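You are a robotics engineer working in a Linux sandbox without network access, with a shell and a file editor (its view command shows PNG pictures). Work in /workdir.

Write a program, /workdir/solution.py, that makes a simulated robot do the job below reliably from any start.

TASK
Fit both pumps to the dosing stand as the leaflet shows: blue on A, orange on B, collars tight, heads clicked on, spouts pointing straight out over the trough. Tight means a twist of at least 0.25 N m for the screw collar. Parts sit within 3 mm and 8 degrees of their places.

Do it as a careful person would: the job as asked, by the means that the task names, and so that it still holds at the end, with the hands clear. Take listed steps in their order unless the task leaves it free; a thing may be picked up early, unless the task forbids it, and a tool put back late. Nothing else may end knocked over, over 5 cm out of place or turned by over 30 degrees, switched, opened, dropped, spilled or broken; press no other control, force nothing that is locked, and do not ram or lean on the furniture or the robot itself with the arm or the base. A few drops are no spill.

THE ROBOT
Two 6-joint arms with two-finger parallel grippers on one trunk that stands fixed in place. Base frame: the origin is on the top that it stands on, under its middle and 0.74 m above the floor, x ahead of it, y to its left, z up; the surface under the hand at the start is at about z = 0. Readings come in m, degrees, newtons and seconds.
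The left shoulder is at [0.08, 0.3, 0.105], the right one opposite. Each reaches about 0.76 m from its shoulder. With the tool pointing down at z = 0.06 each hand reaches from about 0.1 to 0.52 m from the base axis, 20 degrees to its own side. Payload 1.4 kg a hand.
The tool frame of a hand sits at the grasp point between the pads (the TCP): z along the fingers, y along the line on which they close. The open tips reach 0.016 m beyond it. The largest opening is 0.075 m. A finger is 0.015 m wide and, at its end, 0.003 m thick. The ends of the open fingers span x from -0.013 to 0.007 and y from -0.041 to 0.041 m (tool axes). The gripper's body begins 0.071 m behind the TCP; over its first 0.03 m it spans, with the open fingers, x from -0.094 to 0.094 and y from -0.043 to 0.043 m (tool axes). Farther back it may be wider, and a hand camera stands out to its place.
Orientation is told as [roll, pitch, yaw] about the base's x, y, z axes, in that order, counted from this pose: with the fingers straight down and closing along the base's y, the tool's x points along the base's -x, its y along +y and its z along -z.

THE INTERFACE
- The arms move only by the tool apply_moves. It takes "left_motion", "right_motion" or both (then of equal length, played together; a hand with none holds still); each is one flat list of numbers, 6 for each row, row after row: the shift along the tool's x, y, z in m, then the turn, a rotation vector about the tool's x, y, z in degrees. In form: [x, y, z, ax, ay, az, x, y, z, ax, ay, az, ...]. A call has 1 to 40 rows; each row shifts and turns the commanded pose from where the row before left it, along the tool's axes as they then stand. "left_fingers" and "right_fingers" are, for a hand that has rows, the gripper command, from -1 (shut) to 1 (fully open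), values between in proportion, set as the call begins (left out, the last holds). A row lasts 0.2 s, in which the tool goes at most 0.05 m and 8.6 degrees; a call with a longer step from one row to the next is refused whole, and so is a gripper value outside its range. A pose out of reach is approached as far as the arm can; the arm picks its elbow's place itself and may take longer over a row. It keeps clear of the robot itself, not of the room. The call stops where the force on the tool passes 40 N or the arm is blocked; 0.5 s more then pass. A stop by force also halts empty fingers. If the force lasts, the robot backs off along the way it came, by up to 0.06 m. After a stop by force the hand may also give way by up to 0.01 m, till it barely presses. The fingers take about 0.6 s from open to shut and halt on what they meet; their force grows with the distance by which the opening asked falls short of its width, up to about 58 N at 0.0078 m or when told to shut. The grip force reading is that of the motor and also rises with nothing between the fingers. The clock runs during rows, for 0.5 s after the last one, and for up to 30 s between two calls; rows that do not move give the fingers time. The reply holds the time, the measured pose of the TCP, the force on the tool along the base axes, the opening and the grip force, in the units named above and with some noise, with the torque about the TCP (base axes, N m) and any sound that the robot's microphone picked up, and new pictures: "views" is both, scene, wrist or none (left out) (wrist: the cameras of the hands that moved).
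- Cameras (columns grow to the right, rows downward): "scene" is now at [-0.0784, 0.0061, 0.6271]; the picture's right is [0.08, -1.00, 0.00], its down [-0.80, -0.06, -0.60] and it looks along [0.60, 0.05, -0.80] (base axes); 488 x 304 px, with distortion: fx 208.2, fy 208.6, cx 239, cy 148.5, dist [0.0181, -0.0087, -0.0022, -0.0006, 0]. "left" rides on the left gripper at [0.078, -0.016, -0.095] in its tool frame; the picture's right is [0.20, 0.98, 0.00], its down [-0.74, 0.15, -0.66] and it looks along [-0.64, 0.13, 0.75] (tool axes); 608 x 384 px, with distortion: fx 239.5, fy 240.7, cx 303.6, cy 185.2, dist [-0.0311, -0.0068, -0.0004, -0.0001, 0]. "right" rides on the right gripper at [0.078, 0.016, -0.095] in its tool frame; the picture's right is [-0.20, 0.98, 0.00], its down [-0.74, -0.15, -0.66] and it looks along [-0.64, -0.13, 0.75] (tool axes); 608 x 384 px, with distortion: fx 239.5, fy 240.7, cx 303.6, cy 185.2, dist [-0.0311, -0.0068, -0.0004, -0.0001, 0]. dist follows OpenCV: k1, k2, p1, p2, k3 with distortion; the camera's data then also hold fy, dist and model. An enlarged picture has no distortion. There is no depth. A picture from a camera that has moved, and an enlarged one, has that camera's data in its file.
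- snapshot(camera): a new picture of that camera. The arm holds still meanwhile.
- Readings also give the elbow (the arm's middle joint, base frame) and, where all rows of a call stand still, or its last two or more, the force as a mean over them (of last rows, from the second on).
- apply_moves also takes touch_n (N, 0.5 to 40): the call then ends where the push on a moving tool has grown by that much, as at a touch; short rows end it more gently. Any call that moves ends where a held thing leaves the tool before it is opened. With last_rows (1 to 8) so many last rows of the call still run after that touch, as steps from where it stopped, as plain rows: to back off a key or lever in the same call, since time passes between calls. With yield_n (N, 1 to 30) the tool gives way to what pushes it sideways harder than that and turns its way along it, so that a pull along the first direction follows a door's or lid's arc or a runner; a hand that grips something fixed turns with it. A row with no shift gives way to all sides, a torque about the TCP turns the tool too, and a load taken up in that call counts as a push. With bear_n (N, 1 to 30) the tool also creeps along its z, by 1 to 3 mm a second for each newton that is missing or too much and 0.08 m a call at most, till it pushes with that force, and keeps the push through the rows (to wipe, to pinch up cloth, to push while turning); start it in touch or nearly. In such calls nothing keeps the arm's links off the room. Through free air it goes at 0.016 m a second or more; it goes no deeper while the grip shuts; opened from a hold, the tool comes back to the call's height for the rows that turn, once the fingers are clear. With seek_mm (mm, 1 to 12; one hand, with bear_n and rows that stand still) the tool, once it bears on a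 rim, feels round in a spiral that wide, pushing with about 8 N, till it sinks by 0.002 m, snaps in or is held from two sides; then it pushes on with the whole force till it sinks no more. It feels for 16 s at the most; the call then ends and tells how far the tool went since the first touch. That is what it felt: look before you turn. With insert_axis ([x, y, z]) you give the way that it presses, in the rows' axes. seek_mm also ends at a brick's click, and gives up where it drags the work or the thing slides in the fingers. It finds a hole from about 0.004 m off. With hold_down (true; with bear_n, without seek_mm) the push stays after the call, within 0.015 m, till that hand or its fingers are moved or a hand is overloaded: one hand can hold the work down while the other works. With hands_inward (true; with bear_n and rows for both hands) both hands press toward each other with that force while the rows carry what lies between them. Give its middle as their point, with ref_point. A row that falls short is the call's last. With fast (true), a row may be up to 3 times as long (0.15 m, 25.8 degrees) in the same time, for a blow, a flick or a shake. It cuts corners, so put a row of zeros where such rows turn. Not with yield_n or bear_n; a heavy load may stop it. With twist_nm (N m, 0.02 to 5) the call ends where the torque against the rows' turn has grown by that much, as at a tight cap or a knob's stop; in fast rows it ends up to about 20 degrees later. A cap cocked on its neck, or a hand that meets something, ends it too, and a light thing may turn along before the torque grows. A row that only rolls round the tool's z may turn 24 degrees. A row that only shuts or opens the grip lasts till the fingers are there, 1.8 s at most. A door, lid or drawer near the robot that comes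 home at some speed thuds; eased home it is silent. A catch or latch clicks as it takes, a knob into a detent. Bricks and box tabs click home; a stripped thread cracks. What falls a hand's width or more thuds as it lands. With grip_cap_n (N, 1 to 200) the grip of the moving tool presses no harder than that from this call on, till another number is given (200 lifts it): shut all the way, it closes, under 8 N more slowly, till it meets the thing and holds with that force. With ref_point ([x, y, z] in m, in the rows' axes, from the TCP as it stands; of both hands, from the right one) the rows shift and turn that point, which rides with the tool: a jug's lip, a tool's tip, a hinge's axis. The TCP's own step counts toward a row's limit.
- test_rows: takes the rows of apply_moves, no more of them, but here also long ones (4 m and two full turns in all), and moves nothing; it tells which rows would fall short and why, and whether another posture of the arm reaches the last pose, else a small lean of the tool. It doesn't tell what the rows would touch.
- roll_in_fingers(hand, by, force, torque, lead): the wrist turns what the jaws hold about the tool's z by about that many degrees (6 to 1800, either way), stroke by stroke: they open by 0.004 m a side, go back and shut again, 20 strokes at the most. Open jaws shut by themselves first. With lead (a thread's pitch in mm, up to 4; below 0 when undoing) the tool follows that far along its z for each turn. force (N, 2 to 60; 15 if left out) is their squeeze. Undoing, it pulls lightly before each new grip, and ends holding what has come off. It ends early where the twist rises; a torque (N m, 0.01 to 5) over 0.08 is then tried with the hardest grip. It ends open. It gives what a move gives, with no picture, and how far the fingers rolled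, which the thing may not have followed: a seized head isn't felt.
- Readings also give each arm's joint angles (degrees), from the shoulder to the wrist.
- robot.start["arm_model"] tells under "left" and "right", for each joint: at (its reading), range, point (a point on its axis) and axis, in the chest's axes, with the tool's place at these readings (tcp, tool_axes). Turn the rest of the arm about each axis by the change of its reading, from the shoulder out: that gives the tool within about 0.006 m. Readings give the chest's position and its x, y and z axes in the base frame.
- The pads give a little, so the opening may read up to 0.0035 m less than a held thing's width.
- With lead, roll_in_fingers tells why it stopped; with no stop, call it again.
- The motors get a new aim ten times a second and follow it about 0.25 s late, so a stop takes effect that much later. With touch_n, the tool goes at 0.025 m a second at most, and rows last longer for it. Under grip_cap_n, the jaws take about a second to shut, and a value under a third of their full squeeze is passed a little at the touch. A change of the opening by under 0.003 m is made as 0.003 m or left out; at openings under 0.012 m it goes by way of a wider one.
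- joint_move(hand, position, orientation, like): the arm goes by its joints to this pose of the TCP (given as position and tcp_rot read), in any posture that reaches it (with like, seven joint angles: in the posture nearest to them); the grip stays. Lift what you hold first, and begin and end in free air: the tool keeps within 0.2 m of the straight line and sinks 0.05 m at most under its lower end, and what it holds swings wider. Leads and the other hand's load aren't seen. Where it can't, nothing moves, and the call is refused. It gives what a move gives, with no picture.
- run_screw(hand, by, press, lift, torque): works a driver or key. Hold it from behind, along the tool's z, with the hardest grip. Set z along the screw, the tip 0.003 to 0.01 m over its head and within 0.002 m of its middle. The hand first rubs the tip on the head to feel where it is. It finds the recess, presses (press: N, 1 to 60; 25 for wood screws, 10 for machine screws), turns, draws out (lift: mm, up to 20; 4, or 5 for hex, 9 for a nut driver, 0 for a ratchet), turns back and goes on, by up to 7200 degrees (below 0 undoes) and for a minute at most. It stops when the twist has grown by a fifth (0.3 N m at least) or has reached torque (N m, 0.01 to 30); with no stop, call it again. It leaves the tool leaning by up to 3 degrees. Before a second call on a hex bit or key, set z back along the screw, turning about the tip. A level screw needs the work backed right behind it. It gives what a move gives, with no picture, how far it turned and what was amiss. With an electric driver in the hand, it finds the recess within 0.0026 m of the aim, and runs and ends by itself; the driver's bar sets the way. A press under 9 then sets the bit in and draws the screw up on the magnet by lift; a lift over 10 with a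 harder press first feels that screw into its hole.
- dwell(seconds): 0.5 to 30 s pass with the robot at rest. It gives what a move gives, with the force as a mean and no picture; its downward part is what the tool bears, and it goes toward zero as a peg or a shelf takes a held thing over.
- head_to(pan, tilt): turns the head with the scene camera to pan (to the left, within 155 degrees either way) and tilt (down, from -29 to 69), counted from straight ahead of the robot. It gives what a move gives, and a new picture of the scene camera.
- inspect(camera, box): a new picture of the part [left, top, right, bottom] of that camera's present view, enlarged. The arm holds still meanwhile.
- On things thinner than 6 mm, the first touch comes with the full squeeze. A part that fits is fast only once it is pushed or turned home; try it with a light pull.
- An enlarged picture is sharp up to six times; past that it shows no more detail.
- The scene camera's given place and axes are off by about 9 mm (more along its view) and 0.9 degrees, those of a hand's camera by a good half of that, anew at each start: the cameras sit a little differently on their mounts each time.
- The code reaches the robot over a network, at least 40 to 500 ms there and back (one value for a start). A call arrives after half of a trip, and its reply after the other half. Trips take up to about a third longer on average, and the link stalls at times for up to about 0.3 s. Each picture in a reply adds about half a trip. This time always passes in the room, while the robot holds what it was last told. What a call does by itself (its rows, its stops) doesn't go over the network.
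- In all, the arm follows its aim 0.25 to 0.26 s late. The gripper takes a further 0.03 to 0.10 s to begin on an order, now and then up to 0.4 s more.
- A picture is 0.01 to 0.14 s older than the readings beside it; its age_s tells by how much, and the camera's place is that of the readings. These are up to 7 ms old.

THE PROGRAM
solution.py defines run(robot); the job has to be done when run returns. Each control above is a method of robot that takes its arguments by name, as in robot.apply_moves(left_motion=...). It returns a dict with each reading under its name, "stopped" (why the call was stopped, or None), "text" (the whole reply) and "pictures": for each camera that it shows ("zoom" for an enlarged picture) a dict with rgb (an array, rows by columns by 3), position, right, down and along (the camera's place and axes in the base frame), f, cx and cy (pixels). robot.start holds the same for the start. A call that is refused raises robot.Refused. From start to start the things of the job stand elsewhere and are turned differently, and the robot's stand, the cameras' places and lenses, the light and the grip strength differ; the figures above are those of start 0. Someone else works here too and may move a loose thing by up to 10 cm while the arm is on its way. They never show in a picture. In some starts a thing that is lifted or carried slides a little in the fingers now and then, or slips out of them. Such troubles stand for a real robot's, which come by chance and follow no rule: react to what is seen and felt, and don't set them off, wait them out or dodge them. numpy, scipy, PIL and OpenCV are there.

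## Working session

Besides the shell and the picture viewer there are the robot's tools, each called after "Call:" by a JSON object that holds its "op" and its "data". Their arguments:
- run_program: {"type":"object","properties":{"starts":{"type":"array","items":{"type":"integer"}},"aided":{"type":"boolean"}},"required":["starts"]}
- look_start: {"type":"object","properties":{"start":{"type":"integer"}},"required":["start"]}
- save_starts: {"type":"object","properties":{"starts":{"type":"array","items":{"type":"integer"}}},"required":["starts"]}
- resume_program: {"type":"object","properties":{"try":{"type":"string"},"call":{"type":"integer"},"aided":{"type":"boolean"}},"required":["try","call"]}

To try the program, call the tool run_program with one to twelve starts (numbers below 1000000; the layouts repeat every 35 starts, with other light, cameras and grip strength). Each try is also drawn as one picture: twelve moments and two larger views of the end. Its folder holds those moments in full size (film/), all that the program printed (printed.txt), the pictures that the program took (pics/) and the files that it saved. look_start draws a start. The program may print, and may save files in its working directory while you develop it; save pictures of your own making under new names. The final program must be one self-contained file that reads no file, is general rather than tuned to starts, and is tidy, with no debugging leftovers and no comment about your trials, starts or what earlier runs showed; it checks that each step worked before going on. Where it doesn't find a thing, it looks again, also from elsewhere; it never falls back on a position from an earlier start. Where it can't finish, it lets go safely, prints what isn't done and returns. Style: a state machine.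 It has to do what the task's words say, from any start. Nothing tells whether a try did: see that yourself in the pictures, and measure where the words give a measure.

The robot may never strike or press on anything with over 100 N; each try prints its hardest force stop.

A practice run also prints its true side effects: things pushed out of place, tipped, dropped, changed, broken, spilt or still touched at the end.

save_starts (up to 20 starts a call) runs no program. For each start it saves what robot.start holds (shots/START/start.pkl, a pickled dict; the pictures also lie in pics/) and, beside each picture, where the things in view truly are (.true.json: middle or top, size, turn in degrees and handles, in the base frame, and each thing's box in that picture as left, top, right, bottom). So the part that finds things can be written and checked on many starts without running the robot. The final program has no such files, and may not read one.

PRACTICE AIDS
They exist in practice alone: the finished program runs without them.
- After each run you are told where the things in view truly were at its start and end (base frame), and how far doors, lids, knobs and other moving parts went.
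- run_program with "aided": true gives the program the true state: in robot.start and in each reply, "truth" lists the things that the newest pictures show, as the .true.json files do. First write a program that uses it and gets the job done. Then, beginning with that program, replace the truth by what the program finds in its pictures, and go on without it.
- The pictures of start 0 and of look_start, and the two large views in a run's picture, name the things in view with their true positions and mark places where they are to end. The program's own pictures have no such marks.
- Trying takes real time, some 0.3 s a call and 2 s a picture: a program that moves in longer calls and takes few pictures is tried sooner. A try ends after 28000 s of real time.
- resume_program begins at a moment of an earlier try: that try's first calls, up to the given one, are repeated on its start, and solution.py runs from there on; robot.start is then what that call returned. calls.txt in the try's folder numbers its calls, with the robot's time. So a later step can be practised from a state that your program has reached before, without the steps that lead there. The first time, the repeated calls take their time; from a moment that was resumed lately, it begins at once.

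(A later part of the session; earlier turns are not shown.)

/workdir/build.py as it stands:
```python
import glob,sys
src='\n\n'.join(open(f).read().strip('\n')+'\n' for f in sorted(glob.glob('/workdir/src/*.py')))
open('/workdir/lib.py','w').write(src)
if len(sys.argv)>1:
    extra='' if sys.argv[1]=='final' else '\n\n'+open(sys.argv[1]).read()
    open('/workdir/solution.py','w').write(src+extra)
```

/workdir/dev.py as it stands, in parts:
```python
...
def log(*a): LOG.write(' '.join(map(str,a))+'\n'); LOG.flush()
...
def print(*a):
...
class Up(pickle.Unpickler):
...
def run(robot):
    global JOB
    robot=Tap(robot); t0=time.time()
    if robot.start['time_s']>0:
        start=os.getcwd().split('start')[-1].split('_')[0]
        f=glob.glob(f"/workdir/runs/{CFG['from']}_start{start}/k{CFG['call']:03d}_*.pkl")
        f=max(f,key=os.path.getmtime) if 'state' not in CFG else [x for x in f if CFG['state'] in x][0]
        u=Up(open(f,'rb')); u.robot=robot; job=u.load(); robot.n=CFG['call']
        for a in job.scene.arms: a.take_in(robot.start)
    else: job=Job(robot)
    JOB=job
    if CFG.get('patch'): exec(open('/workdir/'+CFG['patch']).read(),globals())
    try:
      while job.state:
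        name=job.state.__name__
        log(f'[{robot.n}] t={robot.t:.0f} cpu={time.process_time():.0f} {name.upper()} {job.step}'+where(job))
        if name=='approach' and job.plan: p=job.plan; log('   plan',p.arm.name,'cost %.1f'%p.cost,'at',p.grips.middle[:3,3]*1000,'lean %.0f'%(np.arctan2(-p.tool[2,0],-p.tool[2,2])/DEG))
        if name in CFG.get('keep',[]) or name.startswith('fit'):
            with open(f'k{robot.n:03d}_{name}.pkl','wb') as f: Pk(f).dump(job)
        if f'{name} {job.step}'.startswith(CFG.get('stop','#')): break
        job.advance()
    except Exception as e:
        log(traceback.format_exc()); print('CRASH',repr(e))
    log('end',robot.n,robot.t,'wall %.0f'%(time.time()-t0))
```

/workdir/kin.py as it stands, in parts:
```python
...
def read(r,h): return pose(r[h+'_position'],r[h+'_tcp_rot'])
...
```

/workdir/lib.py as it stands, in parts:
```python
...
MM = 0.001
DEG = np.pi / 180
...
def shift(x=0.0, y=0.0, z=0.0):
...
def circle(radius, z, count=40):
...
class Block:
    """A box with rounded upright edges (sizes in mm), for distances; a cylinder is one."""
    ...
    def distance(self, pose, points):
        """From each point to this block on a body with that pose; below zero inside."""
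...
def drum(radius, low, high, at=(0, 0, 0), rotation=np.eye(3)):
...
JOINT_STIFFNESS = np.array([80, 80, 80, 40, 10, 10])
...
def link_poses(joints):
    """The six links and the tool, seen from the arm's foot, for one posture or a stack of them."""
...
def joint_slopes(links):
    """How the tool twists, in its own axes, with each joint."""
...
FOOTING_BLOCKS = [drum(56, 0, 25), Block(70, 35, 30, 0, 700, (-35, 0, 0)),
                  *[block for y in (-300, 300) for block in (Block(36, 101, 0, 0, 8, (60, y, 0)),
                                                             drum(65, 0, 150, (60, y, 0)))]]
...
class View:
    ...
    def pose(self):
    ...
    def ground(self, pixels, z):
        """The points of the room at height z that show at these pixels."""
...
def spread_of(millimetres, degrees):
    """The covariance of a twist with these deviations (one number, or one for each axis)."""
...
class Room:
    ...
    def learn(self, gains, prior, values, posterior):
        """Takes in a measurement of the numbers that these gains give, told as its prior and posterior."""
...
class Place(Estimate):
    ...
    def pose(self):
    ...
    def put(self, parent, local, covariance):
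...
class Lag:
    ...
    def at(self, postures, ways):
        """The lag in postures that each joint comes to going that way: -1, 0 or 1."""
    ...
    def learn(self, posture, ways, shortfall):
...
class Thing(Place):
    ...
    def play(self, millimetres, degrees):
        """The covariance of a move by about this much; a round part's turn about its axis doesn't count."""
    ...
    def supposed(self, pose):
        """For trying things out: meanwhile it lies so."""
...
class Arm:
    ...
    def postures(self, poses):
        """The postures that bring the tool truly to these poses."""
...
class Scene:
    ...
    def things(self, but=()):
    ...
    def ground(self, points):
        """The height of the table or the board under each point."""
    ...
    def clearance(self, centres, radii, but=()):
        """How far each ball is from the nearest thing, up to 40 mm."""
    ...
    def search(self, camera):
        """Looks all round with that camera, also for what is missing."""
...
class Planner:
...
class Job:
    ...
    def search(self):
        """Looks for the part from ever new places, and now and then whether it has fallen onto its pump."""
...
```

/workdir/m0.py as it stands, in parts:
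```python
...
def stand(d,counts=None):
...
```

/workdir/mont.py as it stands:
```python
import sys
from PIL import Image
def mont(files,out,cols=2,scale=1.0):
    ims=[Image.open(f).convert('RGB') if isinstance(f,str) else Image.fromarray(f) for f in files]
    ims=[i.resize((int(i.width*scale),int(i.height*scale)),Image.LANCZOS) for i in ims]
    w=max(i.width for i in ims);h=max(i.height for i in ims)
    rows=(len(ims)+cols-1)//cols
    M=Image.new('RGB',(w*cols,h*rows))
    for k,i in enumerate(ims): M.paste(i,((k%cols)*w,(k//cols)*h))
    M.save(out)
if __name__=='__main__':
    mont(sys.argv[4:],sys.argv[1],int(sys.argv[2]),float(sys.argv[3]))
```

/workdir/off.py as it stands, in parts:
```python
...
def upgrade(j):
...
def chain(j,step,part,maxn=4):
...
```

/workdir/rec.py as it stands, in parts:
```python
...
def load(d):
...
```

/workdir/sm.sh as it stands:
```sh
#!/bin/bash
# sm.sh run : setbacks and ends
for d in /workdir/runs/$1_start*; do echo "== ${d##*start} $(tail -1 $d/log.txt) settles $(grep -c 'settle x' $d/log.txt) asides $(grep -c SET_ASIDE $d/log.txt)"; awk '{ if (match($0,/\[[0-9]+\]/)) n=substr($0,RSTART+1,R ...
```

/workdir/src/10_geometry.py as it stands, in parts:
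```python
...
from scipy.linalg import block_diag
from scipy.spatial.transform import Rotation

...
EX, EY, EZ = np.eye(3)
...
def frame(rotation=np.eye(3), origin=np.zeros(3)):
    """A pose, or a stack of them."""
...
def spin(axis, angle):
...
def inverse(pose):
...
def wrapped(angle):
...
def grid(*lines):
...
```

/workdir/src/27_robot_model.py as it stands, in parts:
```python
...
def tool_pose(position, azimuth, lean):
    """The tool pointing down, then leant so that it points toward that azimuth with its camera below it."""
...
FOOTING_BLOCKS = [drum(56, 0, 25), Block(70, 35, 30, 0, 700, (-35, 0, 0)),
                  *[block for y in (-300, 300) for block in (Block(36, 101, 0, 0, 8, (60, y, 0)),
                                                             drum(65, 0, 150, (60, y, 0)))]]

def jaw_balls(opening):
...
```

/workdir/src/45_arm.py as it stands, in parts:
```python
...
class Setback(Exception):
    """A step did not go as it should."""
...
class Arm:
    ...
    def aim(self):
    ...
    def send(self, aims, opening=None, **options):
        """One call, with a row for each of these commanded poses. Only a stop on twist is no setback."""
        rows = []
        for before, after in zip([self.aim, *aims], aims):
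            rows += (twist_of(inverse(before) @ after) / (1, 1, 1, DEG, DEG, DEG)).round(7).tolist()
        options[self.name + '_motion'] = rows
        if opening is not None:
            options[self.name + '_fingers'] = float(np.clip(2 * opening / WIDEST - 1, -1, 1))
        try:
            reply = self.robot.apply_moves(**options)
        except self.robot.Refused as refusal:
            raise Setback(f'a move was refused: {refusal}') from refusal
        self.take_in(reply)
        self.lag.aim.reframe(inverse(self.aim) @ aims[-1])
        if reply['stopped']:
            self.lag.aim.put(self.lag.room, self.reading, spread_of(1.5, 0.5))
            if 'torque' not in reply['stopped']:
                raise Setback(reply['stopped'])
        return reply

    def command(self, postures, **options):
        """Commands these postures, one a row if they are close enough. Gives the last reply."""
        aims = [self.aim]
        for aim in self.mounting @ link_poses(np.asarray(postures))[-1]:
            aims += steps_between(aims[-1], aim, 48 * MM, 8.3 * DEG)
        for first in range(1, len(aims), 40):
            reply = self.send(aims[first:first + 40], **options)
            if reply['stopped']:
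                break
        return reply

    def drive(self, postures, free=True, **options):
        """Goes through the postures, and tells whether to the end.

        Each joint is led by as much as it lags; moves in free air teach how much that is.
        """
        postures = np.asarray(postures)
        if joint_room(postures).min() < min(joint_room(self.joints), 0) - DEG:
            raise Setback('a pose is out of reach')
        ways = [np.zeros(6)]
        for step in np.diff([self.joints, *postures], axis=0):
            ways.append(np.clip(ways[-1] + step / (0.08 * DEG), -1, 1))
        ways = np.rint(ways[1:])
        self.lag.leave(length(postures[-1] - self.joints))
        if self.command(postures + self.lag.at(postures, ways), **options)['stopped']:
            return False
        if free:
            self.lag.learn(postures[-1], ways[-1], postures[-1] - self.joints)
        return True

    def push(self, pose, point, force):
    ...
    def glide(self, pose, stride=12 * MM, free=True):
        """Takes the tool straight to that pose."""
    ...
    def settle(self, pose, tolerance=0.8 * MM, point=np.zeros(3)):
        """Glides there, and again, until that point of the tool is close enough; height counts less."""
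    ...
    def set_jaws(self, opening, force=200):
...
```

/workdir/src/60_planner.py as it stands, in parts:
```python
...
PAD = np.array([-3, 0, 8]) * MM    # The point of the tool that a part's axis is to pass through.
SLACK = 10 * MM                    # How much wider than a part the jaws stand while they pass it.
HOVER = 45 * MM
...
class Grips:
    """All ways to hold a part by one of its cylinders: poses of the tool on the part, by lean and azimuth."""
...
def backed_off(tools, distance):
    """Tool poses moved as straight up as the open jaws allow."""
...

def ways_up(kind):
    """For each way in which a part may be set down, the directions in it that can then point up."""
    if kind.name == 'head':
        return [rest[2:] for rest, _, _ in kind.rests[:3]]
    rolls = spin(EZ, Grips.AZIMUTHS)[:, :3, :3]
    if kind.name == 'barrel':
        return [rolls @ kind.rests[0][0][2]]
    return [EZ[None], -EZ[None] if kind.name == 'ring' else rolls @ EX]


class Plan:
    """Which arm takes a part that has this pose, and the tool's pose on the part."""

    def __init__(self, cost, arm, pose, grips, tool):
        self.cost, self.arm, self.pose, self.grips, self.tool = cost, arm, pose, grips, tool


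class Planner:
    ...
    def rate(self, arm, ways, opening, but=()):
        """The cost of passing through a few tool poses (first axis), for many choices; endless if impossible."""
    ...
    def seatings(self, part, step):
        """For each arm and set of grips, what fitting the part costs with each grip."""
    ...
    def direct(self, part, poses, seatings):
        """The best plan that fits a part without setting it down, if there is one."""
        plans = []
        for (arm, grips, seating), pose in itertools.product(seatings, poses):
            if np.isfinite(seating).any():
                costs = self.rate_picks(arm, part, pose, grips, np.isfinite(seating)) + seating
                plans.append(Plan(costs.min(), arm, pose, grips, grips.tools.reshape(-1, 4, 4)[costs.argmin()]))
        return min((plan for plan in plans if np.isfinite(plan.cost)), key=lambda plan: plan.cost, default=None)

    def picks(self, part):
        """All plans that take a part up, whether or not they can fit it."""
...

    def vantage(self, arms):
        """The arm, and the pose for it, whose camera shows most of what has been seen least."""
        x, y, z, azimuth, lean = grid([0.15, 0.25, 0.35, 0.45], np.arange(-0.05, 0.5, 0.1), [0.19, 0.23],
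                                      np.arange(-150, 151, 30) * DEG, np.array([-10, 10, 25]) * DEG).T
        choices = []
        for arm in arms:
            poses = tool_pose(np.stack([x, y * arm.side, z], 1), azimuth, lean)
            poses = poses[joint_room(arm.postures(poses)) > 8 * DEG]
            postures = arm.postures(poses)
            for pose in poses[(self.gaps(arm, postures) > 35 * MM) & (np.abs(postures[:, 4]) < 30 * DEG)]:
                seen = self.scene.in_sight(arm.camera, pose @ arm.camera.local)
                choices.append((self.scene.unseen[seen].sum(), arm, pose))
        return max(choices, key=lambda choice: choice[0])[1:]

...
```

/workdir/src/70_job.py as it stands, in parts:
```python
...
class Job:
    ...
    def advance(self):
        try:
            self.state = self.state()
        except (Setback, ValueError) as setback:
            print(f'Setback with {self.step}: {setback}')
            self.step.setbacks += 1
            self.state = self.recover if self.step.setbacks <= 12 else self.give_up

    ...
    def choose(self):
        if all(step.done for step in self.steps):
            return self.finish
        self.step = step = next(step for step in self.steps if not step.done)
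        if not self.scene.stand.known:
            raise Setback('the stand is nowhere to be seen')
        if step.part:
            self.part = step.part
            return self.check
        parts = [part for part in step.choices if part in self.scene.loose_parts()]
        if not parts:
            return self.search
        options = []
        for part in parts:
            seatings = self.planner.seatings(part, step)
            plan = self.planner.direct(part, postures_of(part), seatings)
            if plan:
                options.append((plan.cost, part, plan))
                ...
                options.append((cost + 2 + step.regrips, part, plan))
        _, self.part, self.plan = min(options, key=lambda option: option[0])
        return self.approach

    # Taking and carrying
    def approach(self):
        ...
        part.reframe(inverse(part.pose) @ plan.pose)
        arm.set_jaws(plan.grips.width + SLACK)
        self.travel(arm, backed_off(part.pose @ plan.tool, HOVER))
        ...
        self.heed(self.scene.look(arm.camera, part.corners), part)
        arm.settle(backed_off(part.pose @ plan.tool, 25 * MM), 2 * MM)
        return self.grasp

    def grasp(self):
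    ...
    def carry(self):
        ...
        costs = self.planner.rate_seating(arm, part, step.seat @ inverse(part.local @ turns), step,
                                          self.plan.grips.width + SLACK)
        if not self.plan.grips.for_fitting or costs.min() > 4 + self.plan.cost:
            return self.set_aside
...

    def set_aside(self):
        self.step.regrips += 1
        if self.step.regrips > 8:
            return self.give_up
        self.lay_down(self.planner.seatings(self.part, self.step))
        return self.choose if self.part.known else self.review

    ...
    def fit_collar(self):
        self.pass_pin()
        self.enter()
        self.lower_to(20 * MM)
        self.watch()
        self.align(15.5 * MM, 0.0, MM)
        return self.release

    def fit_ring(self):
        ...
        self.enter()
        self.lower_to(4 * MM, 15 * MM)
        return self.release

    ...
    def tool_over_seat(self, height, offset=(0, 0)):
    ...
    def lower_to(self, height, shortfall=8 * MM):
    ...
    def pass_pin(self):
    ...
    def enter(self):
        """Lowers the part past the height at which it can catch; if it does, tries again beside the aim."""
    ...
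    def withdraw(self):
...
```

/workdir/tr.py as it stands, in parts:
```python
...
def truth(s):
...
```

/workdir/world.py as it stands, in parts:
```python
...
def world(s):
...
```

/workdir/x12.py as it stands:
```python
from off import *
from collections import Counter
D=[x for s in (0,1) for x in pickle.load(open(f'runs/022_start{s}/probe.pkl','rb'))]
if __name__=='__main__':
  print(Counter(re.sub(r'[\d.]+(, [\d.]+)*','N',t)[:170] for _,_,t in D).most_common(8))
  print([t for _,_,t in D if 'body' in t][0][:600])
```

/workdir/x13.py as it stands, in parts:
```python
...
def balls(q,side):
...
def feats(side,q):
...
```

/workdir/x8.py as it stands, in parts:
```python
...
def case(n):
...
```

```bash
cd /workdir && cat > x14.py <<'E'
from x13 import *
import itertools
j=job('020',15,'607'); a=j.arm; q=a.joints; T=a.tool.pose; down=-25*T[2,:3]
tq=np.concatenate([down,np.cross(j.part.local[:3,3],down)])@joint_slopes(link_poses(q)); qp=a.postures(shift(z=-.004)@T)+tq/JOINT_STIFFNESS; print(qp/DEG,feats(-1,qp))
bad+=[(1,np.array([-52.13,-34.03,153.5,27.96,23.42,23.57])*DEG)]
def pts(L):
    o=[balls(q,s) for s,q in L if abs(q[0])<100*DEG]; C=np.array([c-(.06,.3*s,0) for (c,r),(s,q) in zip(o,[x for x in L if abs(x[1][0])<100*DEG])]); r=o[0][1]
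    tr=np.array([min((b.distance(np.eye(4),c)-r).min() for b in FOOTING_BLOCKS[:2]) for c,r in o])
    return C[tr>.008],r
B,r=pts(bad); G,_=pts(good); m=r+.25*np.minimum(1.1*MM+1.1*r,14*MM); print(len(B),len(G))
hit=lambda b,C:(b.distance(np.eye(4),C)<m).any(1)
P={k:(hit(b,B),hit(b,G)) for k in itertools.product([36,50,60,70,80],[101,115,125,135],[0,30],[8,20,30,40]) for b in [Block(k[0],k[1],k[2],0,k[3])]}
Dm={k:(hit(b,B),hit(b,G)) for k in itertools.product([65,70,75,80,85,90],[80,110,150]) for b in [drum(k[0],0,k[1])]}
R=sorted((3*(~(p[0]|d[0])).sum()+(p[1]|d[1]).sum(),(~(p[0]|d[0])).sum(),(p[1]|d[1]).sum(),k,l) for k,p in P.items() for l,d in Dm.items())
for x in R[:6]+[x for x in R if x[3]==(36,101,0,8) and x[4]==(65,150)]+[x for x in R if (P[x[3]][0]|Dm[x[4]][0])[-1]][:3]: print(*x)
print([ (q/DEG).round().astype(int).tolist() for s,q in good if q[2]>156*DEG])
E
python3 x14.py
```

```text
[ 71.92 -49.22 167.51   4.95 -32.09  -7.38] (array([115.82, 110.63,   2.56,  14.21]), [44, 116, 109, 105])
82 1123
66 11 33 (50, 115, 30, 40) (70, 110)
68 12 32 (36, 115, 0, 40) (70, 110)
68 12 32 (36, 125, 30, 40) (70, 110)
70 14 28 (36, 115, 30, 40) (70, 110)
71 11 38 (50, 125, 30, 40) (70, 110)
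72 12 36 (36, 125, 0, 40) (70, 110)
135 34 33 (36, 101, 0, 8) (65, 150)
66 11 33 (50, 115, 30, 40) (70, 110)
68 12 32 (36, 115, 0, 40) (70, 110)
68 12 32 (36, 125, 30, 40) (70, 110)
[[10, -37, 158, 17, 17, 17], [-49, -25, 157, 52, 34, -82], [26, -54, 157, 32, 24, 22], [-92, -19, 157, -12, 71, 35], [46, -37, 159, 38, -54, -65], [-25, -26, 157, 0, -23, -19], [-3, -42, 164, 7, -6, -5], [-35, -54, 168, 4, -13, -7], [30, -59, 160, 47, 29, 37], [-3, -37, 163, 11, 16, 16], [27, -57, 168, 24, 18, 17], [0, -51, 166, 13, 12, 9], [80, -41, 159, 25, -55, -48], [12, -42, 159, 49, 41, 69], [-28, -52, 168, 10, -17, -12], [19, -34, 158, 13, -21, -21], [19, -30, 156, 28, -53, -60], [61, -27, 160, 3, -23, -22], [-1, -21, 158, 49, -43, 81], [39, -64, 163, 37, -64, -43], [-5, -51, 162, 24, -14, -14], [4, -38, 165, 7, 14, 13], [-9, -52, 162, 26, -28, -26], [29, -35, 157, 27, -24, -34]]
```

```bash
cd /workdir && grep -H "left the tool" runs/*/log.txt | grep -v PRINT | cut -c1-150; grep -H "thud" runs/*/log.txt | cut -c1-150 | head; cat runs/021_start4/printed.txt | tail -5; ls runs/021_start4 | grep -v "^[ok][0-9]"; rm v/a.png; ls runs/021_start1/o0[2-6]*; python3 mont.py v/a.png 2 0.8 runs/021_start8/o353.jpg  runs/021_start5/o462.jpg
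```

```text
runs/013_start2/log.txt:   [212] apply_moves {'twist_nm': 0.3} stopped in row 17 (left hand): the held thing left the tool; the commanded pose is now 
runs/020_start1/log.txt:   [789] apply_moves {'twist_nm': 0.25} stopped in row 16 (left hand): the held thing left the tool
runs/021_start4/log.txt:   [42] apply_moves {} stopped in row 6 (left hand): the held thing left the tool
runs/020_start1/log.txt:   [799] apply_moves {'grip_cap_n': 200, 'left_fingers': 0.5306666666666666} heard: thud
Setback with the collar of the orange pump: something holds the left hand back
Setback with the collar of the orange pump: something holds the left hand back
Setback with the collar of the orange pump: something holds the left hand back
Setback with the ring of the orange pump: something holds the left hand back
Both pumps are fitted.
calls.txt
film
film.png
log.txt
moves.pkl
pics
printed.txt
solution.py
runs/021_start1/o020.jpg
runs/021_start1/o022.jpg
runs/021_start1/o025.jpg
runs/021_start1/o027.jpg
runs/021_start1/o031.jpg
runs/021_start1/o032.jpg
runs/021_start1/o035.jpg
runs/021_start1/o043.jpg
runs/021_start1/o045.jpg
runs/021_start1/o046.jpg
runs/021_start1/o051.jpg
runs/021_start1/o054.jpg
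runs/021_start1/o055.jpg
runs/021_start1/o058.jpg
runs/021_start1/o061.jpg
runs/021_start1/o064.jpg
runs/021_start1/o065.jpg
runs/021_start1/o067.jpg
```

```bash
cd /workdir && python3 - <<'E'
import glob,re,numpy as np
for f in sorted(glob.glob('runs/0[12]*/log.txt')):
    st=None; n=0
    for l in open(f):
        m=re.match(r'\[\d+\] t=\S+ (?:cpu=\S+ )?([A-Z_]+)',l)
        if m: st=m[1]
        if st in('LIFT','CARRY','SET_ASIDE') and ' see ' in l and re.search(r'ok [01] ',l):
            m=re.search(r'([a-z ]+)\[([-\d. ]+)\]\s*$',l)
            if 'MISS' in l: print(f[5:-8],st,l.strip()[:70])
            elif m:
                v=np.array(m[2].split(),float)
                if np.linalg.norm(v[:3])>3.5 or np.linalg.norm(v[3:])>4: print(f[5:-8],st,m[1],v)
E
```

```text
019_start1 CARRY  orange barrel [-0.8  0.4 -3.7  0.8  1.3]
020_start18 CARRY  collar [  0.3   1.    5.8 -13.3   1. ]
020_start18 CARRY  orange ring [-1.9 -0.1  1.1 -0.2  7.4]
020_start3 CARRY  collar [-0.2 -0.1 -4.7  1.7 -0.8]
021_start1 CARRY  orange ring [-1.2 -1.1  0.7 -3.8  3.2]
021_start11 CARRY  orange ring [ 1.3  1.4  0.9  4.2 -2.5]
021_start15 LIFT  collar [ 4.7  2.1 -2.   1.7 -3.9]
021_start15 LIFT  orange ring [ 1.1 -0.5 -0.7 -1.1  6.2]
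021_start15 SET_ASIDE  orange head [ 3.9  7.3  0.5 -0.8  0.2]
021_start4 LIFT  orange barrel [ 8.4 -5.   1.7  0.   0.1]
021_start4 LIFT  orange ring [ 2.4  0.  -0.4  0.2 -5.4]
021_start5 LIFT  orange ring [-0.1 -0.6 -2.6 -7.8 -5.5]
```

```bash
cd /workdir && sed -n 1,17p src/10_geometry.py && python3 - <<'E'
def edit(p,*pairs):
    s=open(p).read()
    for a,b in pairs:
        assert a in s,(p,a); s=s.replace(a,b)
    open(p,'w').write(s)
open('ed.py','w').write('''def edit(p,*pairs):
    p='/workdir/src/'+p; s=open(p).read()
    for a,b in pairs:
        assert a in s,(p,a); s=s.replace(a,b)
    open(p,'w').write(s)
''')
edit('src/10_geometry.py',("from scipy.spatial.transform","from scipy.spatial import KDTree\nfrom scipy.spatial.transform"))
import re
s=open('src/10_geometry.py').read(); s=re.sub(r'def wrapped.*?\n\n\n','',s,flags=re.S); open('src/10_geometry.py','w').write(s)
edit('src/27_robot_model.py',("Block(36, 101, 0, 0, 8, (60, y, 0))","Block(50, 115, 30, 0, 40, (60, y, 0))"),("drum(65, 0, 150,","drum(68, 0, 150,"))
edit('src/45_arm.py',
('''        """One call, with a row for each of these commanded poses. Only a stop on twist is no setback."""''','''        """One call, with a row for each of these commanded poses. Falling short of one counts as a stop."""'''),
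('''        if reply['stopped']:
            self.lag.aim.put(self.lag.room, self.reading, spread_of(1.5, 0.5))
            if 'torque' not in reply['stopped']:
                raise Setback(reply['stopped'])
        return reply
''','''        if 'out of reach' in reply['text']:
            reply['stopped'] = reply['stopped'] or f'the {self.name} arm falls short'
        if reply['stopped']:
            self.lag.aim.put(self.lag.room, self.reading, spread_of(2, 0.5))
        return reply
'''),
('''        """Commands these postures, one a row if they are close enough. Gives the last reply."""''','''        """Commands these postures, one a row if they are close enough. Gives why it stopped, if it did."""'''),
('''            reply = self.send(aims[first:first + 40], **options)
            if reply['stopped']:
                break
        return reply
''','''            stop = self.send(aims[first:first + 40], **options)['stopped']
            if stop:
                return stop
        return None
'''),
('''        """Goes through the postures, and tells whether to the end.
''','''        """Goes through the postures, and tells whether to the end. Only a stop on twist is no setback.
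'''),
('''        if self.command(postures + self.lag.at(postures, ways), **options)['stopped']:
            return False
        if free:
            self.lag.learn(postures[-1], ways[-1], postures[-1] - self.joints)
        return True
''','''        stop = self.command(postures + self.lag.at(postures, ways), **options)
        if stop and 'torque' not in stop:
            raise Setback(stop)
        if free:
            self.lag.learn(postures[-1], ways[-1], postures[-1] - self.joints)
        return not stop
'''))
edit('src/60_planner.py',
('''SLACK = 10''','''TIP = np.array([0, 0, 14.5]) * MM
SLACK = 10'''),
('''    """Which arm takes a part that has this pose, and the tool's pose on the part."""

    def __init__(self, cost, arm, pose, grips, tool):
        self.cost, self.arm, self.pose, self.grips, self.tool = cost, arm, pose, grips, tool
''','''    """Which arm takes a part that has this pose, or else shoves it, and the tool's pose on the part."""

    def __init__(self, cost, arm, pose, grips, tool, shove=None):
        self.cost, self.arm, self.pose, self.grips, self.tool, self.shove = cost, arm, pose, grips, tool, shove
        self.opening = grips.width + SLACK if grips else 0.0


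def cheapest(plans):
    return min((plan for plan in plans if np.isfinite(plan.cost)), key=lambda plan: plan.cost, default=None)
'''),
('''        return min((plan for plan in plans if np.isfinite(plan.cost)), key=lambda plan: plan.cost, default=None)

    def picks''','''        return cheapest(plans)

    def picks'''),
('''    def vantage(self, arms):''','''    def shove(self, part):
        """For a part that is hemmed in, the best plan that pushes it into the open with the shut fingertips."""
        plans = []
        for way, distance in itertools.product(circle(1.0, 0.0, 12), (22 * MM, 40 * MM)):
            moves = frame(origin=np.linspace(0, way * (distance + 3 * MM), 5))
            track = carry(moves, part.corners + EZ * 3 * MM)
            if self.scene.clearance(track, 0.0, [part]).min() < -2 * MM:
                continue
            with part.supposed(frame(origin=way * distance) @ part.pose):
                onward = min([plan.cost for plan in self.picks(part)], default=15)
            onward += 2 * (np.ptp(self.scene.ground(track[-1])) > 0)
            tools = shoving_poses(part, way)
            ways = np.array([shift(z=HOVER), shift(z=15 * MM), *moves, shift(z=15 * MM) @ moves[-1]])[:, None] @ tools
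            for arm in self.scene.arms:
                plans += [Plan(cost + onward, arm, part.pose, None, inverse(part.pose) @ tool, moves[-1])
                          for cost, tool in zip(self.rate(arm, ways, 0.0, [part]), tools) if np.isfinite(cost)]
        return cheapest(plans)

    def vantage(self, arms):'''),
('''def ways_up(kind):''','''def shoving_poses(part, way):
    """Tool poses in which the shut fingertips, behind a part or in its hole, are about to push it that way."""
    azimuth, roll, lean = grid(Grips.AZIMUTHS, np.arange(-20, 21, 10) * DEG, np.arange(-40, 61, 10) * DEG).T
    turns = spin(EZ, azimuth) @ spin(EX, roll) @ tool_pose(np.zeros(3), 0.0, lean) @ frame(origin=-TIP)
    middle = carry(part.pose, part.kind.anchor)
    spread = part.corners - middle
    behind = way * ((spread @ way).min() - 8 * MM) + EZ * (spread[:, 2].min() + 8 * MM)
    inside = EZ * (spread[:, 2].max() - 2 * MM)
    tools = np.vstack([frame(origin=middle + offset) @ turns for offset in (behind, inside)])
    surface, balls = KDTree(carry(part.pose, part.kind.shape.points)), jaw_balls(0.0)
    before, after = ((surface.query(carry(tools, balls[:, :3]) + way * distance, distance_upper_bound=0.012)[0]
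                      - balls[:, 3]).min(1) for distance in (0, 7 * MM))
    return tools[(before > MM) & (after < 0)]


def ways_up(kind):'''))
edit('src/70_job.py',
("arm.set_jaws(plan.grips.width + SLACK)","arm.set_jaws(plan.opening)"),
('''step,
                                          self.plan.grips.width + SLACK)''',"step, self.plan.opening)"),
("self.plan.grips.width + SLACK","self.plan.opening"),
('''        _, self.part, self.plan = min(options, key=lambda option: option[0])
        return self.approach
''','''        _, self.part, plan = min(options, key=lambda option: option[0])
        self.plan = plan or self.planner.shove(self.part)
        return self.approach
'''),
('''        arm.settle(backed_off(part.pose @ plan.tool, 25 * MM), 2 * MM)
        return self.grasp
''','''        if not plan.grips:
            return self.shove
        arm.settle(backed_off(part.pose @ plan.tool, 25 * MM), 2 * MM)
        return self.grasp

    def shove(self):
        arm, part, plan = self.arm, self.part, self.plan
        self.count_regrip()
        for height in (25 * MM, 8 * MM, 0.0):
            arm.settle(shift(z=height) @ part.pose @ plan.tool, 1.5 * MM, TIP)
        arm.glide(plan.shove @ part.pose @ plan.tool, 3 * MM, False)
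        part.put(self.scene.room, plan.shove @ part.pose, part.play(5, 3))
        self.withdraw()
        return self.review
'''),
('''        self.step.regrips += 1
        if self.step.regrips > 8:
            return self.give_up
        self.lay_down''','''        self.count_regrip()
        self.lay_down'''),
('''            step.regrips += 1
            self.plan = self.planner.direct(part, [part.pose], self.planner.seatings(part, step))
            return self.approach if step.regrips <= 8 else self.give_up''','''            self.count_regrip()
            self.plan = self.planner.direct(part, [part.pose], self.planner.seatings(part, step))
            return self.approach'''),
('''        self.lower_to(4 * MM, 15 * MM)
''','''        self.lower_to(20 * MM, 18 * MM)
        if self.height() < 24 * MM:
            self.lower_to(4 * MM, 20 * MM)
'''),
("self.count_regrip()","self.step.regrips += 1"),
('''        if not self.scene.stand.known:
            raise''','''        if step.regrips > 10:
            return self.give_up
        if not self.scene.stand.known:
            raise'''))
E
python3 build.py dev.py; cat > x15.py <<'E'
from x8 import *
for n in (8,31,68):
    j,part=case(n); j=upgrade(j) if n==8 else j; t=time.process_time(); p=j.planner.shove(part); T=part.pose@p.tool
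    print(n,p.arm.name,'%.1f'%p.cost,p.shove[:3,3]*1000,(carry(T,TIP)-part.pose[:3,3])*1000,T[:3,2],'%.0fs'%(time.process_time()-t))
    part.local=p.shove@part.local; print(chain(j,j.steps[4 if n==8 else 2],part))
E
python3 x15.py
```

```text
import contextlib
import functools
import heapq
import itertools

import cv2
import numpy as np
from scipy.linalg import block_diag
from scipy.spatial.transform import Rotation

MM = 0.001
DEG = np.pi / 180
EX, EY, EZ = np.eye(3)


# ---------------------------------------------------------------- frames

8 left 9.1 [25.  0.  0.] [-20.82   0.14   7.63] [ 0.54 -0.2  -0.81] 12s
(['A r 3.0/3.9 x0z14 l-0 tilt0 up1.0', 'D r 0.6 l32'], True)
31 left 3.6 [37.24 21.5   0.  ] [-27.29 -15.76   8.5 ] [ 0.52 -0.06 -0.85] 11s
(['D r 3.3 l16'], True)
68 left 17.3 [ 21.65 -12.5    0.  ] [-27.36  15.8    8.5 ] [ 0.46 -0.11 -0.88] 10s
(['NONE'], False)
```

```bash
cd /workdir && python3 - <<'E'
from ed import edit
edit('70_job.py',
('''        try:
            self.state = self.state()
''','''        if self.step.setbacks > 12 or self.step.regrips > 10:
            self.state = self.give_up
        try:
            self.state = self.state()
'''),
("self.recover if self.step.setbacks <= 12 else self.give_up","self.recover"),
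('''        self.pass_pin()
        self.enter()
        self.lower_to(20 * MM, 18 * MM)
        if self.height() < 24 * MM:
            self.lower_to(4 * MM, 20 * MM)
''','''        """A ring that binds on the stem is let go there, and slides on by itself."""
        self.pass_pin()
        self.enter()
        for height in (20 * MM, 4 * MM):
            if self.height() < height + 20 * MM:
                self.arm.glide(self.tool_over_seat(height), 4 * MM, False)
'''))
E
python3 build.py dev.py
```

```text
(no output)
```

Call:
{"op": "run_program", "data": {"starts": [8,2,6,7,12,13,14], "aided": true}}

```text
start 8: the program ran to its end; ended at 680 s after 357 calls; force stops 0; side effects: none; picture: runs/023_start8/film.png
truly, at the start (base frame, m): dosing stand middle [0.355, -0.027, 0.057], turned -88.0 degrees; blue pump barrel middle [0.278, 0.247, 0.022], turned 142.0 degrees; blue stroke ring middle [0.395, -0.191, 0.014], turned 102.0 degrees; orange pump barrel middle [0.346, -0.282, 0.022], turned -71.0 degrees; orange stroke ring middle [0.276, 0.318, 0.022], turned -21.0 degrees; screw collar middle [0.254, 0.155, 0.018], turned -64.0 degrees; blue pump head middle [0.392, 0.267, 0.022], turned 47.0 degrees; screw collar middle [0.258, -0.239, 0.018], turned -121.0 degrees; orange pump head middle [0.44, -0.342, 0.022], turned 141.0 degrees; second pump parts board middle [0.34, -0.265, 0.055], turned -90.0 degrees; first pump parts board middle [0.34, 0.225, 0.055], turned -90.0 degrees; pump leaflet middle [0.56, 0.054, 0.133], turned -91.0 degrees
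truly, at the end (base frame, m): dosing stand middle [0.355, -0.027, 0.057], turned -88.0 degrees; blue pump barrel middle [0.384, 0.029, 0.094], turned 39.0 degrees; blue stroke ring middle [0.395, -0.191, 0.014], turned 102.0 degrees; orange pump barrel middle [0.388, -0.09, 0.094], turned 51.0 degrees; orange stroke ring middle [0.276, 0.318, 0.022], turned -21.0 degrees; screw collar middle [0.384, 0.03, 0.111], turned -54.0 degrees; blue pump head middle [0.392, 0.267, 0.022], turned 47.0 degrees; screw collar middle [0.387, -0.09, 0.111], turned -89.0 degrees; orange pump head middle [0.44, -0.342, 0.022], turned 141.0 degrees; second pump parts board middle [0.34, -0.265, 0.055], turned -90.0 degrees; pump leaflet middle [0.56, 0.054, 0.133], turned -91.0 degrees; first pump parts board middle [0.34, 0.225, 0.055], turned -90.0 degrees
CRASH AttributeError("'NoneType' object has no attribute 'middle'")

start 2: the program ran to its end; ended at 910 s after 549 calls; force stops 0; side effects: none; picture: runs/023_start2/film.png
truly, at the start (base frame, m): dosing stand middle [0.23, 0.006, 0.057], turned -166.0 degrees; blue pump barrel middle [0.33, 0.261, 0.022], turned -121.0 degrees; blue stroke ring middle [0.23, -0.18, 0.011], turned -115.0 degrees; orange pump barrel middle [0.291, -0.3, 0.022], turned -15.0 degrees; orange stroke ring middle [0.353, 0.188, 0.022], turned 171.0 degrees; screw collar middle [0.267, 0.158, 0.018], turned -102.0 degrees; blue pump head middle [0.433, 0.293, 0.022], turned 72.0 degrees; screw collar middle [0.345, -0.161, 0.016], turned 97.0 degrees; orange pump head middle [0.425, -0.299, 0.022], turned 40.0 degrees; second pump parts board middle [0.336, -0.267, 0.055], turned -89.0 degrees; first pump parts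 board middle [0.34, 0.225, 0.055], turned -90.0 degrees; pump leaflet middle [0.606, 0.012, 0.133], turned -90.0 degrees
truly, at the end (base frame, m): dosing stand middle [0.23, 0.006, 0.057], turned -166.0 degrees; blue pump barrel middle [0.292, -0.01, 0.094], turned -44.0 degrees; blue stroke ring middle [0.292, -0.009, 0.127], turned 132.0 degrees; orange pump barrel middle [0.175, -0.038, 0.094], turned 137.0 degrees; orange stroke ring middle [0.175, -0.039, 0.134], turned 122.0 degrees; screw collar middle [0.292, -0.01, 0.111], turned -152.0 degrees; blue pump head middle [0.286, 0.017, 0.177], turned -168.0 degrees; screw collar middle [0.175, -0.039, 0.111], turned 128.0 degrees; orange pump head middle [0.169, -0.012, 0.177], turned -167.0 degrees; second pump parts board middle [0.336, -0.267, 0.055], turned -89.0 degrees; first pump parts board middle [0.34, 0.225, 0.055], turned -90.0 degrees
Setback with the barrel of the orange pump: not found where expected: collar
Both pumps are fitted.

start 6: the program ran to its end; ended at 1114 s after 511 calls; force stops 0; side effects: none; picture: runs/023_start6/film.png
truly, at the start (base frame, m): dosing stand middle [0.202, -0.019, 0.057], turned -12.0 degrees; blue pump barrel middle [0.282, 0.23, 0.022], turned -47.0 degrees; blue stroke ring middle [0.383, -0.229, 0.014], turned -118.0 degrees; orange pump barrel middle [0.292, -0.234, 0.022], turned -1.0 degrees; orange stroke ring middle [0.276, 0.311, 0.022], turned -19.0 degrees; screw collar middle [0.224, 0.143, 0.018], turned -24.0 degrees; blue pump head middle [0.365, 0.253, 0.022], turned -94.0 degrees; screw collar middle [0.189, -0.198, 0.018], turned -171.0 degrees; orange pump head middle [0.267, -0.346, 0.022], turned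 62.0 degrees; second pump parts board middle [0.286, -0.263, 0.055], turned -87.0 degrees; first pump parts board middle [0.29, 0.225, 0.055], turned -90.0 degrees; pump leaflet middle [0.517, -0.045, 0.133], turned -91.0 degrees
truly, at the end (base frame, m): dosing stand middle [0.202, -0.019, 0.057], turned -12.0 degrees; blue pump barrel middle [0.154, 0.022, 0.094], turned 23.0 degrees; blue stroke ring middle [0.154, 0.023, 0.127], turned -94.0 degrees; orange pump barrel middle [0.272, -0.003, 0.094], turned 128.0 degrees; orange stroke ring middle [0.271, -0.003, 0.134], turned -109.0 degrees; screw collar middle [0.154, 0.023, 0.111], turned -43.0 degrees; blue pump head middle [0.148, -0.004, 0.177], turned -12.0 degrees; screw collar middle [0.271, -0.003, 0.111], turned 141.0 degrees; orange pump head middle [0.266, -0.03, 0.177], turned -12.0 degrees; second pump parts board middle [0.286, -0.263, 0.055], turned -87.0 degrees; first pump parts board middle [0.29, 0.225, 0.055], turned -90.0 degrees
Both pumps are fitted.

start 7: the program ran to its end; ended at 888 s after 530 calls; force stops 0; side effects: none; picture: runs/023_start7/film.png
truly, at the start (base frame, m): dosing stand middle [0.259, 0.015, 0.057], turned 1.0 degrees; blue pump barrel middle [0.457, 0.154, 0.014], turned 178.0 degrees; blue stroke ring middle [0.38, -0.188, 0.014], turned -158.0 degrees; orange pump barrel middle [0.425, -0.168, 0.02], turned -168.0 degrees; orange stroke ring middle [0.288, 0.226, 0.022], turned 101.0 degrees; screw collar middle [0.321, 0.149, 0.018], turned -43.0 degrees; blue pump head middle [0.367, 0.305, 0.022], turned 79.0 degrees; screw collar middle [0.325, -0.199, 0.018], turned 179.0 degrees; orange pump head middle [0.413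, -0.311, 0.022], turned -56.0 degrees; second pump parts board middle [0.354, -0.271, 0.055], turned -83.0 degrees; first pump parts board middle [0.34, 0.225, 0.055], turned -90.0 degrees; pump leaflet middle [0.575, -0.02, 0.133], turned -90.0 degrees
truly, at the end (base frame, m): dosing stand middle [0.259, 0.015, 0.057], turned 0.0 degrees; blue pump barrel middle [0.203, 0.044, 0.094], turned 91.0 degrees; blue stroke ring middle [0.203, 0.044, 0.127], turned -39.0 degrees; orange pump barrel middle [0.323, 0.045, 0.094], turned 87.0 degrees; orange stroke ring middle [0.323, 0.045, 0.134], turned 73.0 degrees; screw collar middle [0.323, 0.045, 0.111], turned -97.0 degrees; blue pump head middle [0.204, 0.017, 0.177], turned 1.0 degrees; screw collar middle [0.203, 0.044, 0.111], turned -136.0 degrees; orange pump head middle [0.324, 0.017, 0.177], turned 1.0 degrees; second pump parts board middle [0.354, -0.271, 0.055], turned -82.0 degrees; first pump parts board middle [0.34, 0.225, 0.055], turned -90.0 degrees
Both pumps are fitted.

start 12: the program ran to its end; ended at 994 s after 501 calls; force stops 0; side effects: none; picture: runs/023_start12/film.png
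truly, at the start (base frame, m): dosing stand middle [0.27, 0.008, 0.057], turned -2.0 degrees; blue pump barrel middle [0.422, 0.179, 0.022], turned -8.0 degrees; blue stroke ring middle [0.33, -0.256, 0.014], turned -172.0 degrees; orange pump barrel middle [0.276, -0.252, 0.022], turned -139.0 degrees; orange stroke ring middle [0.267, 0.346, 0.013], turned 171.0 degrees; screw collar middle [0.278, 0.163, 0.018], turned 87.0 degrees; blue pump head middle [0.382, 0.31, 0.022], turned -172.0 degrees; screw collar middle [0.27, -0.179, 0.018], turned -176.0 degrees; orange pump head middle [0.353, -0.348, 0.022], turned 176.0 degrees; second pump parts board middle [0.34, -0.269, 0.055], turned -97.0 degrees; first pump parts board middle [0.34, 0.225, 0.055], turned -90.0 degrees; pump leaflet middle [0.592, -0.001, 0.133], turned -93.0 degrees
truly, at the end (base frame, m): dosing stand middle [0.27, 0.008, 0.057], turned -2.0 degrees; blue pump barrel middle [0.215, 0.041, 0.094], turned 87.0 degrees; blue stroke ring middle [0.216, 0.04, 0.127], turned 34.0 degrees; orange pump barrel middle [0.335, 0.037, 0.094], turned 131.0 degrees; orange stroke ring middle [0.335, 0.037, 0.134], turned 8.0 degrees; screw collar middle [0.215, 0.04, 0.111], turned 49.0 degrees; blue pump head middle [0.215, 0.014, 0.178], turned -2.0 degrees; screw collar middle [0.335, 0.036, 0.111], turned -159.0 degrees; orange pump head middle [0.334, 0.01, 0.178], turned -2.0 degrees; second pump parts board middle [0.34, -0.269, 0.055], turned -97.0 degrees; first pump parts board middle [0.34, 0.225, 0.055], turned -90.0 degrees
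Both pumps are fitted.

start 13: the program ran to its end; ended at 631 s after 360 calls; force stops 0; side effects: none; picture: runs/023_start13/film.png
truly, at the start (base frame, m): dosing stand middle [0.237, -0.076, 0.057], turned 16.0 degrees; blue pump barrel middle [0.252, 0.278, 0.02], turned -55.0 degrees; blue stroke ring middle [0.336, -0.406, 0.011], turned 70.0 degrees; orange pump barrel middle [0.244, -0.371, 0.022], turned 14.0 degrees; orange stroke ring middle [0.248, 0.163, 0.022], turned 36.0 degrees; screw collar middle [0.18, 0.143, 0.017], turned -101.0 degrees; blue pump head middle [0.413, 0.195, 0.016], turned 87.0 degrees; screw collar middle [0.2, -0.31, 0.018], turned 27.0 degrees; orange pump head middle [0.34, -0.319, 0.022], turned 102.0 degrees; second pump parts board middle [0.293, -0.304, 0.055], turned -90.0 degrees; first pump parts board middle [0.286, 0.182, 0.055], turned -89.0 degrees; pump leaflet middle [0.567, -0.115, 0.133], turned -74.0 degrees
truly, at the end (base frame, m): dosing stand middle [0.237, -0.076, 0.057], turned 16.0 degrees; blue pump barrel middle [0.174, -0.061, 0.094], turned 13.0 degrees; blue stroke ring middle [0.336, -0.406, 0.011], turned 70.0 degrees; orange pump barrel middle [0.291, -0.029, 0.095], turned 155.0 degrees; orange stroke ring middle [0.248, 0.163, 0.022], turned 36.0 degrees; screw collar middle [0.18, 0.143, 0.017], turned -101.0 degrees; blue pump head middle [0.413, 0.195, 0.016], turned 87.0 degrees; screw collar middle [0.175, -0.062, 0.111], turned 11.0 degrees; orange pump head middle [0.34, -0.319, 0.022], turned 102.0 degrees; second pump parts board middle [0.293, -0.304, 0.055], turned -90.0 degrees
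Setback with the barrel of the blue pump: not found where expected: collar
Setback with the collar of the orange pump: neither hand can take it
Setback with the collar of the orange pump: neither hand can take it
Setback with the collar of the orange pump: neither hand can take it
Setback with the collar of the orange pump: neither hand can take it
Setback with the collar of the orange pump: neither hand can take it
Setback with the collar of the orange pump: neither hand can take it
Setback with the collar of the orange pump: neither hand can take it
Setback with the collar of the orange pump: neither hand can take it
Setback with the collar of the orange pump: neither hand can take it
Setback with the collar of the orange pump: neither hand can take it
Setback with the collar of the orange pump: neither hand can take it
Setback with the collar of the orange pump: neither hand can take it
Setback with the collar of the orange pump: neither hand can take it
Not done: the collar of the orange pump, the ring of the blue pump, the ring of the orange pump, the head of the blue pump, the head of the orange pump

start 14: the program ran to its end; ended at 896 s after 520 calls; force stops 0; side effects: none; picture: runs/023_start14/film.png
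truly, at the start (base frame, m): dosing stand middle [0.336, -0.032, 0.057], turned -90.0 degrees; blue pump barrel middle [0.357, 0.141, 0.022], turned -108.0 degrees; blue stroke ring middle [0.258, -0.328, 0.014], turned -2.0 degrees; orange pump barrel middle [0.448, -0.267, 0.02], turned -92.0 degrees; orange stroke ring middle [0.264, 0.344, 0.013], turned -178.0 degrees; screw collar middle [0.265, 0.235, 0.018], turned -116.0 degrees; blue pump head middle [0.396, 0.317, 0.016], turned -46.0 degrees; screw collar middle [0.314, -0.25, 0.018], turned 155.0 degrees; orange pump head middle [0.352, -0.347, 0.022], turned -5.0 degrees; second pump parts board middle [0.34, -0.265, 0.055], turned -90.0 degrees; first pump parts board middle [0.34, 0.225, 0.055], turned -90.0 degrees; pump leaflet middle [0.605, -0.003, 0.133], turned -92.0 degrees
truly, at the end (base frame, m): dosing stand middle [0.336, -0.032, 0.057], turned -90.0 degrees; blue pump barrel middle [0.366, 0.023, 0.094], turned -20.0 degrees; blue stroke ring middle [0.366, 0.022, 0.127], turned 136.0 degrees; orange pump barrel middle [0.365, -0.097, 0.094], turned -13.0 degrees; orange stroke ring middle [0.365, -0.097, 0.134], turned 53.0 degrees; screw collar middle [0.366, 0.024, 0.111], turned -175.0 degrees; blue pump head middle [0.339, 0.023, 0.177], turned -90.0 degrees; screw collar middle [0.366, -0.096, 0.111], turned 163.0 degrees; orange pump head middle [0.338, -0.097, 0.177], turned -90.0 degrees; second pump parts board middle [0.341, -0.265, 0.055], turned -90.0 degrees; first pump parts board middle [0.34, 0.225, 0.055], turned -90.0 degrees
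Both pumps are fitted.
```

```bash
cd /workdir; sed -i "s/'at',p.grips.middle\[:3,3\]\*1000/'at',(p.grips.middle if p.grips else p.shove)[:3,3]*1000/" dev.py; ./sm.sh 023 130 3; ls runs/023_start13/k* | head -8; cat > x16.py <<'E'
from off import *
f=sorted(glob.glob('runs/023_start13/k*_choose.pkl'))[-3]; j=Up(open(f,'rb')).load(); sc=j.scene; pl=j.planner; step=j.step; part=j.part
for t in sc.things(): print(t.name,t.pose[:3,3]*1000,t.pose[2,2])
se=pl.seatings(part,step)
for a,g,c in se: print(a.name,{int(round(l/DEG)):round(x,1) for l,x in zip(g.LEANS,c[:,0]) if np.isfinite(x)})
P=pl.picks(part); print(len(P),sorted({(p.arm.name,round(lean(p))) for p in P}))
E
python3 x16.py; cp $(ls runs/023_start13/o*.jpg | tail -4 | head -1) v/a.jpg
```

```text
== 12 end 501 992.7 wall 1398 settles 6 asides 0
== 13 end 360 630.7 wall 832 settles 5 asides 0
  31 blue barrel: miss: collar
  261 orange collar: neither hand can take it
  270 orange collar: neither hand can take it
== 14 end 520 894.9 wall 1331 settles 8 asides 1
== 2 end 549 909.1 wall 1364 settles 4 asides 1
  84 orange barrel: miss: collar
== 6 end 511 1111.1 wall 1502 settles 8 asides 1
== 7 end 530 887.3 wall 1334 settles 9 asides 0
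== 8 end 357 679.0 wall 961 settles 6 asides 0
  357 PRINT CRASH AttributeError("'NoneType' object has no attribute 'middle'")
runs/023_start13/k027_choose.pkl
runs/023_start13/k031_recover.pkl
runs/023_start13/k040_choose.pkl
runs/023_start13/k054_fit_barrel.pkl
runs/023_start13/k092_choose.pkl
runs/023_start13/k109_fit_barrel.pkl
runs/023_start13/k129_choose.pkl
runs/023_start13/k144_fit_collar.pkl
stand [242.1  -76.42  -0.  ] 0.9999960681797635
left board [293.   182.16  -0.25] 0.9999981555083767
right board [ 296.59 -306.09   -0.44] 0.9999994865313659
leaflet [ 571.45 -118.78    0.72] 0.9999957594081407
blue barrel [179.8  -61.54 114.1 ] 0.9999862955359288
orange barrel [296.66 -30.65 113.92] 0.9999942480380893
collar [180.5  -62.03 100.62] 0.9996126410674903
collar [302.19  20.23  18.67] 0.14305883073995124
blue ring [ 339.65 -405.44    5.4 ] 0.8781399418746593
orange ring [255.06 162.43   7.28] 0.9998936241832723
blue head [391.66 195.65   7.99] 0.9807122301051531
orange head [ 317.48 -326.53    7.84] 0.9999288849670392
left {-64: np.float64(1.5), -56: np.float64(0.5), -48: np.float64(0.4), -40: np.float64(0.4), -32: np.float64(0.6), -24: np.float64(2.4), 24: np.float64(0.2), 32: np.float64(0.1), 40: np.float64(0.1), 48: np.float64(0.1), 56: np.float64(0.1), 64: np.float64(0.1), 72: np.float64(0.1), 80: np.float64(0.1), 88: np.float64(0.4)}
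right {-56: np.float64(0.3), -48: np.float64(0.3), -40: np.float64(0.3), -32: np.float64(0.4), -24: np.float64(0.9), -16: np.float64(2.3), 16: np.float64(1.3), 24: np.float64(0.2), 32: np.float64(0.0), 40: np.float64(0.0), 48: np.float64(0.0), 56: np.float64(0.0), 64: np.float64(0.0), 72: np.float64(0.0), 80: np.float64(0.4)}
0 []
```

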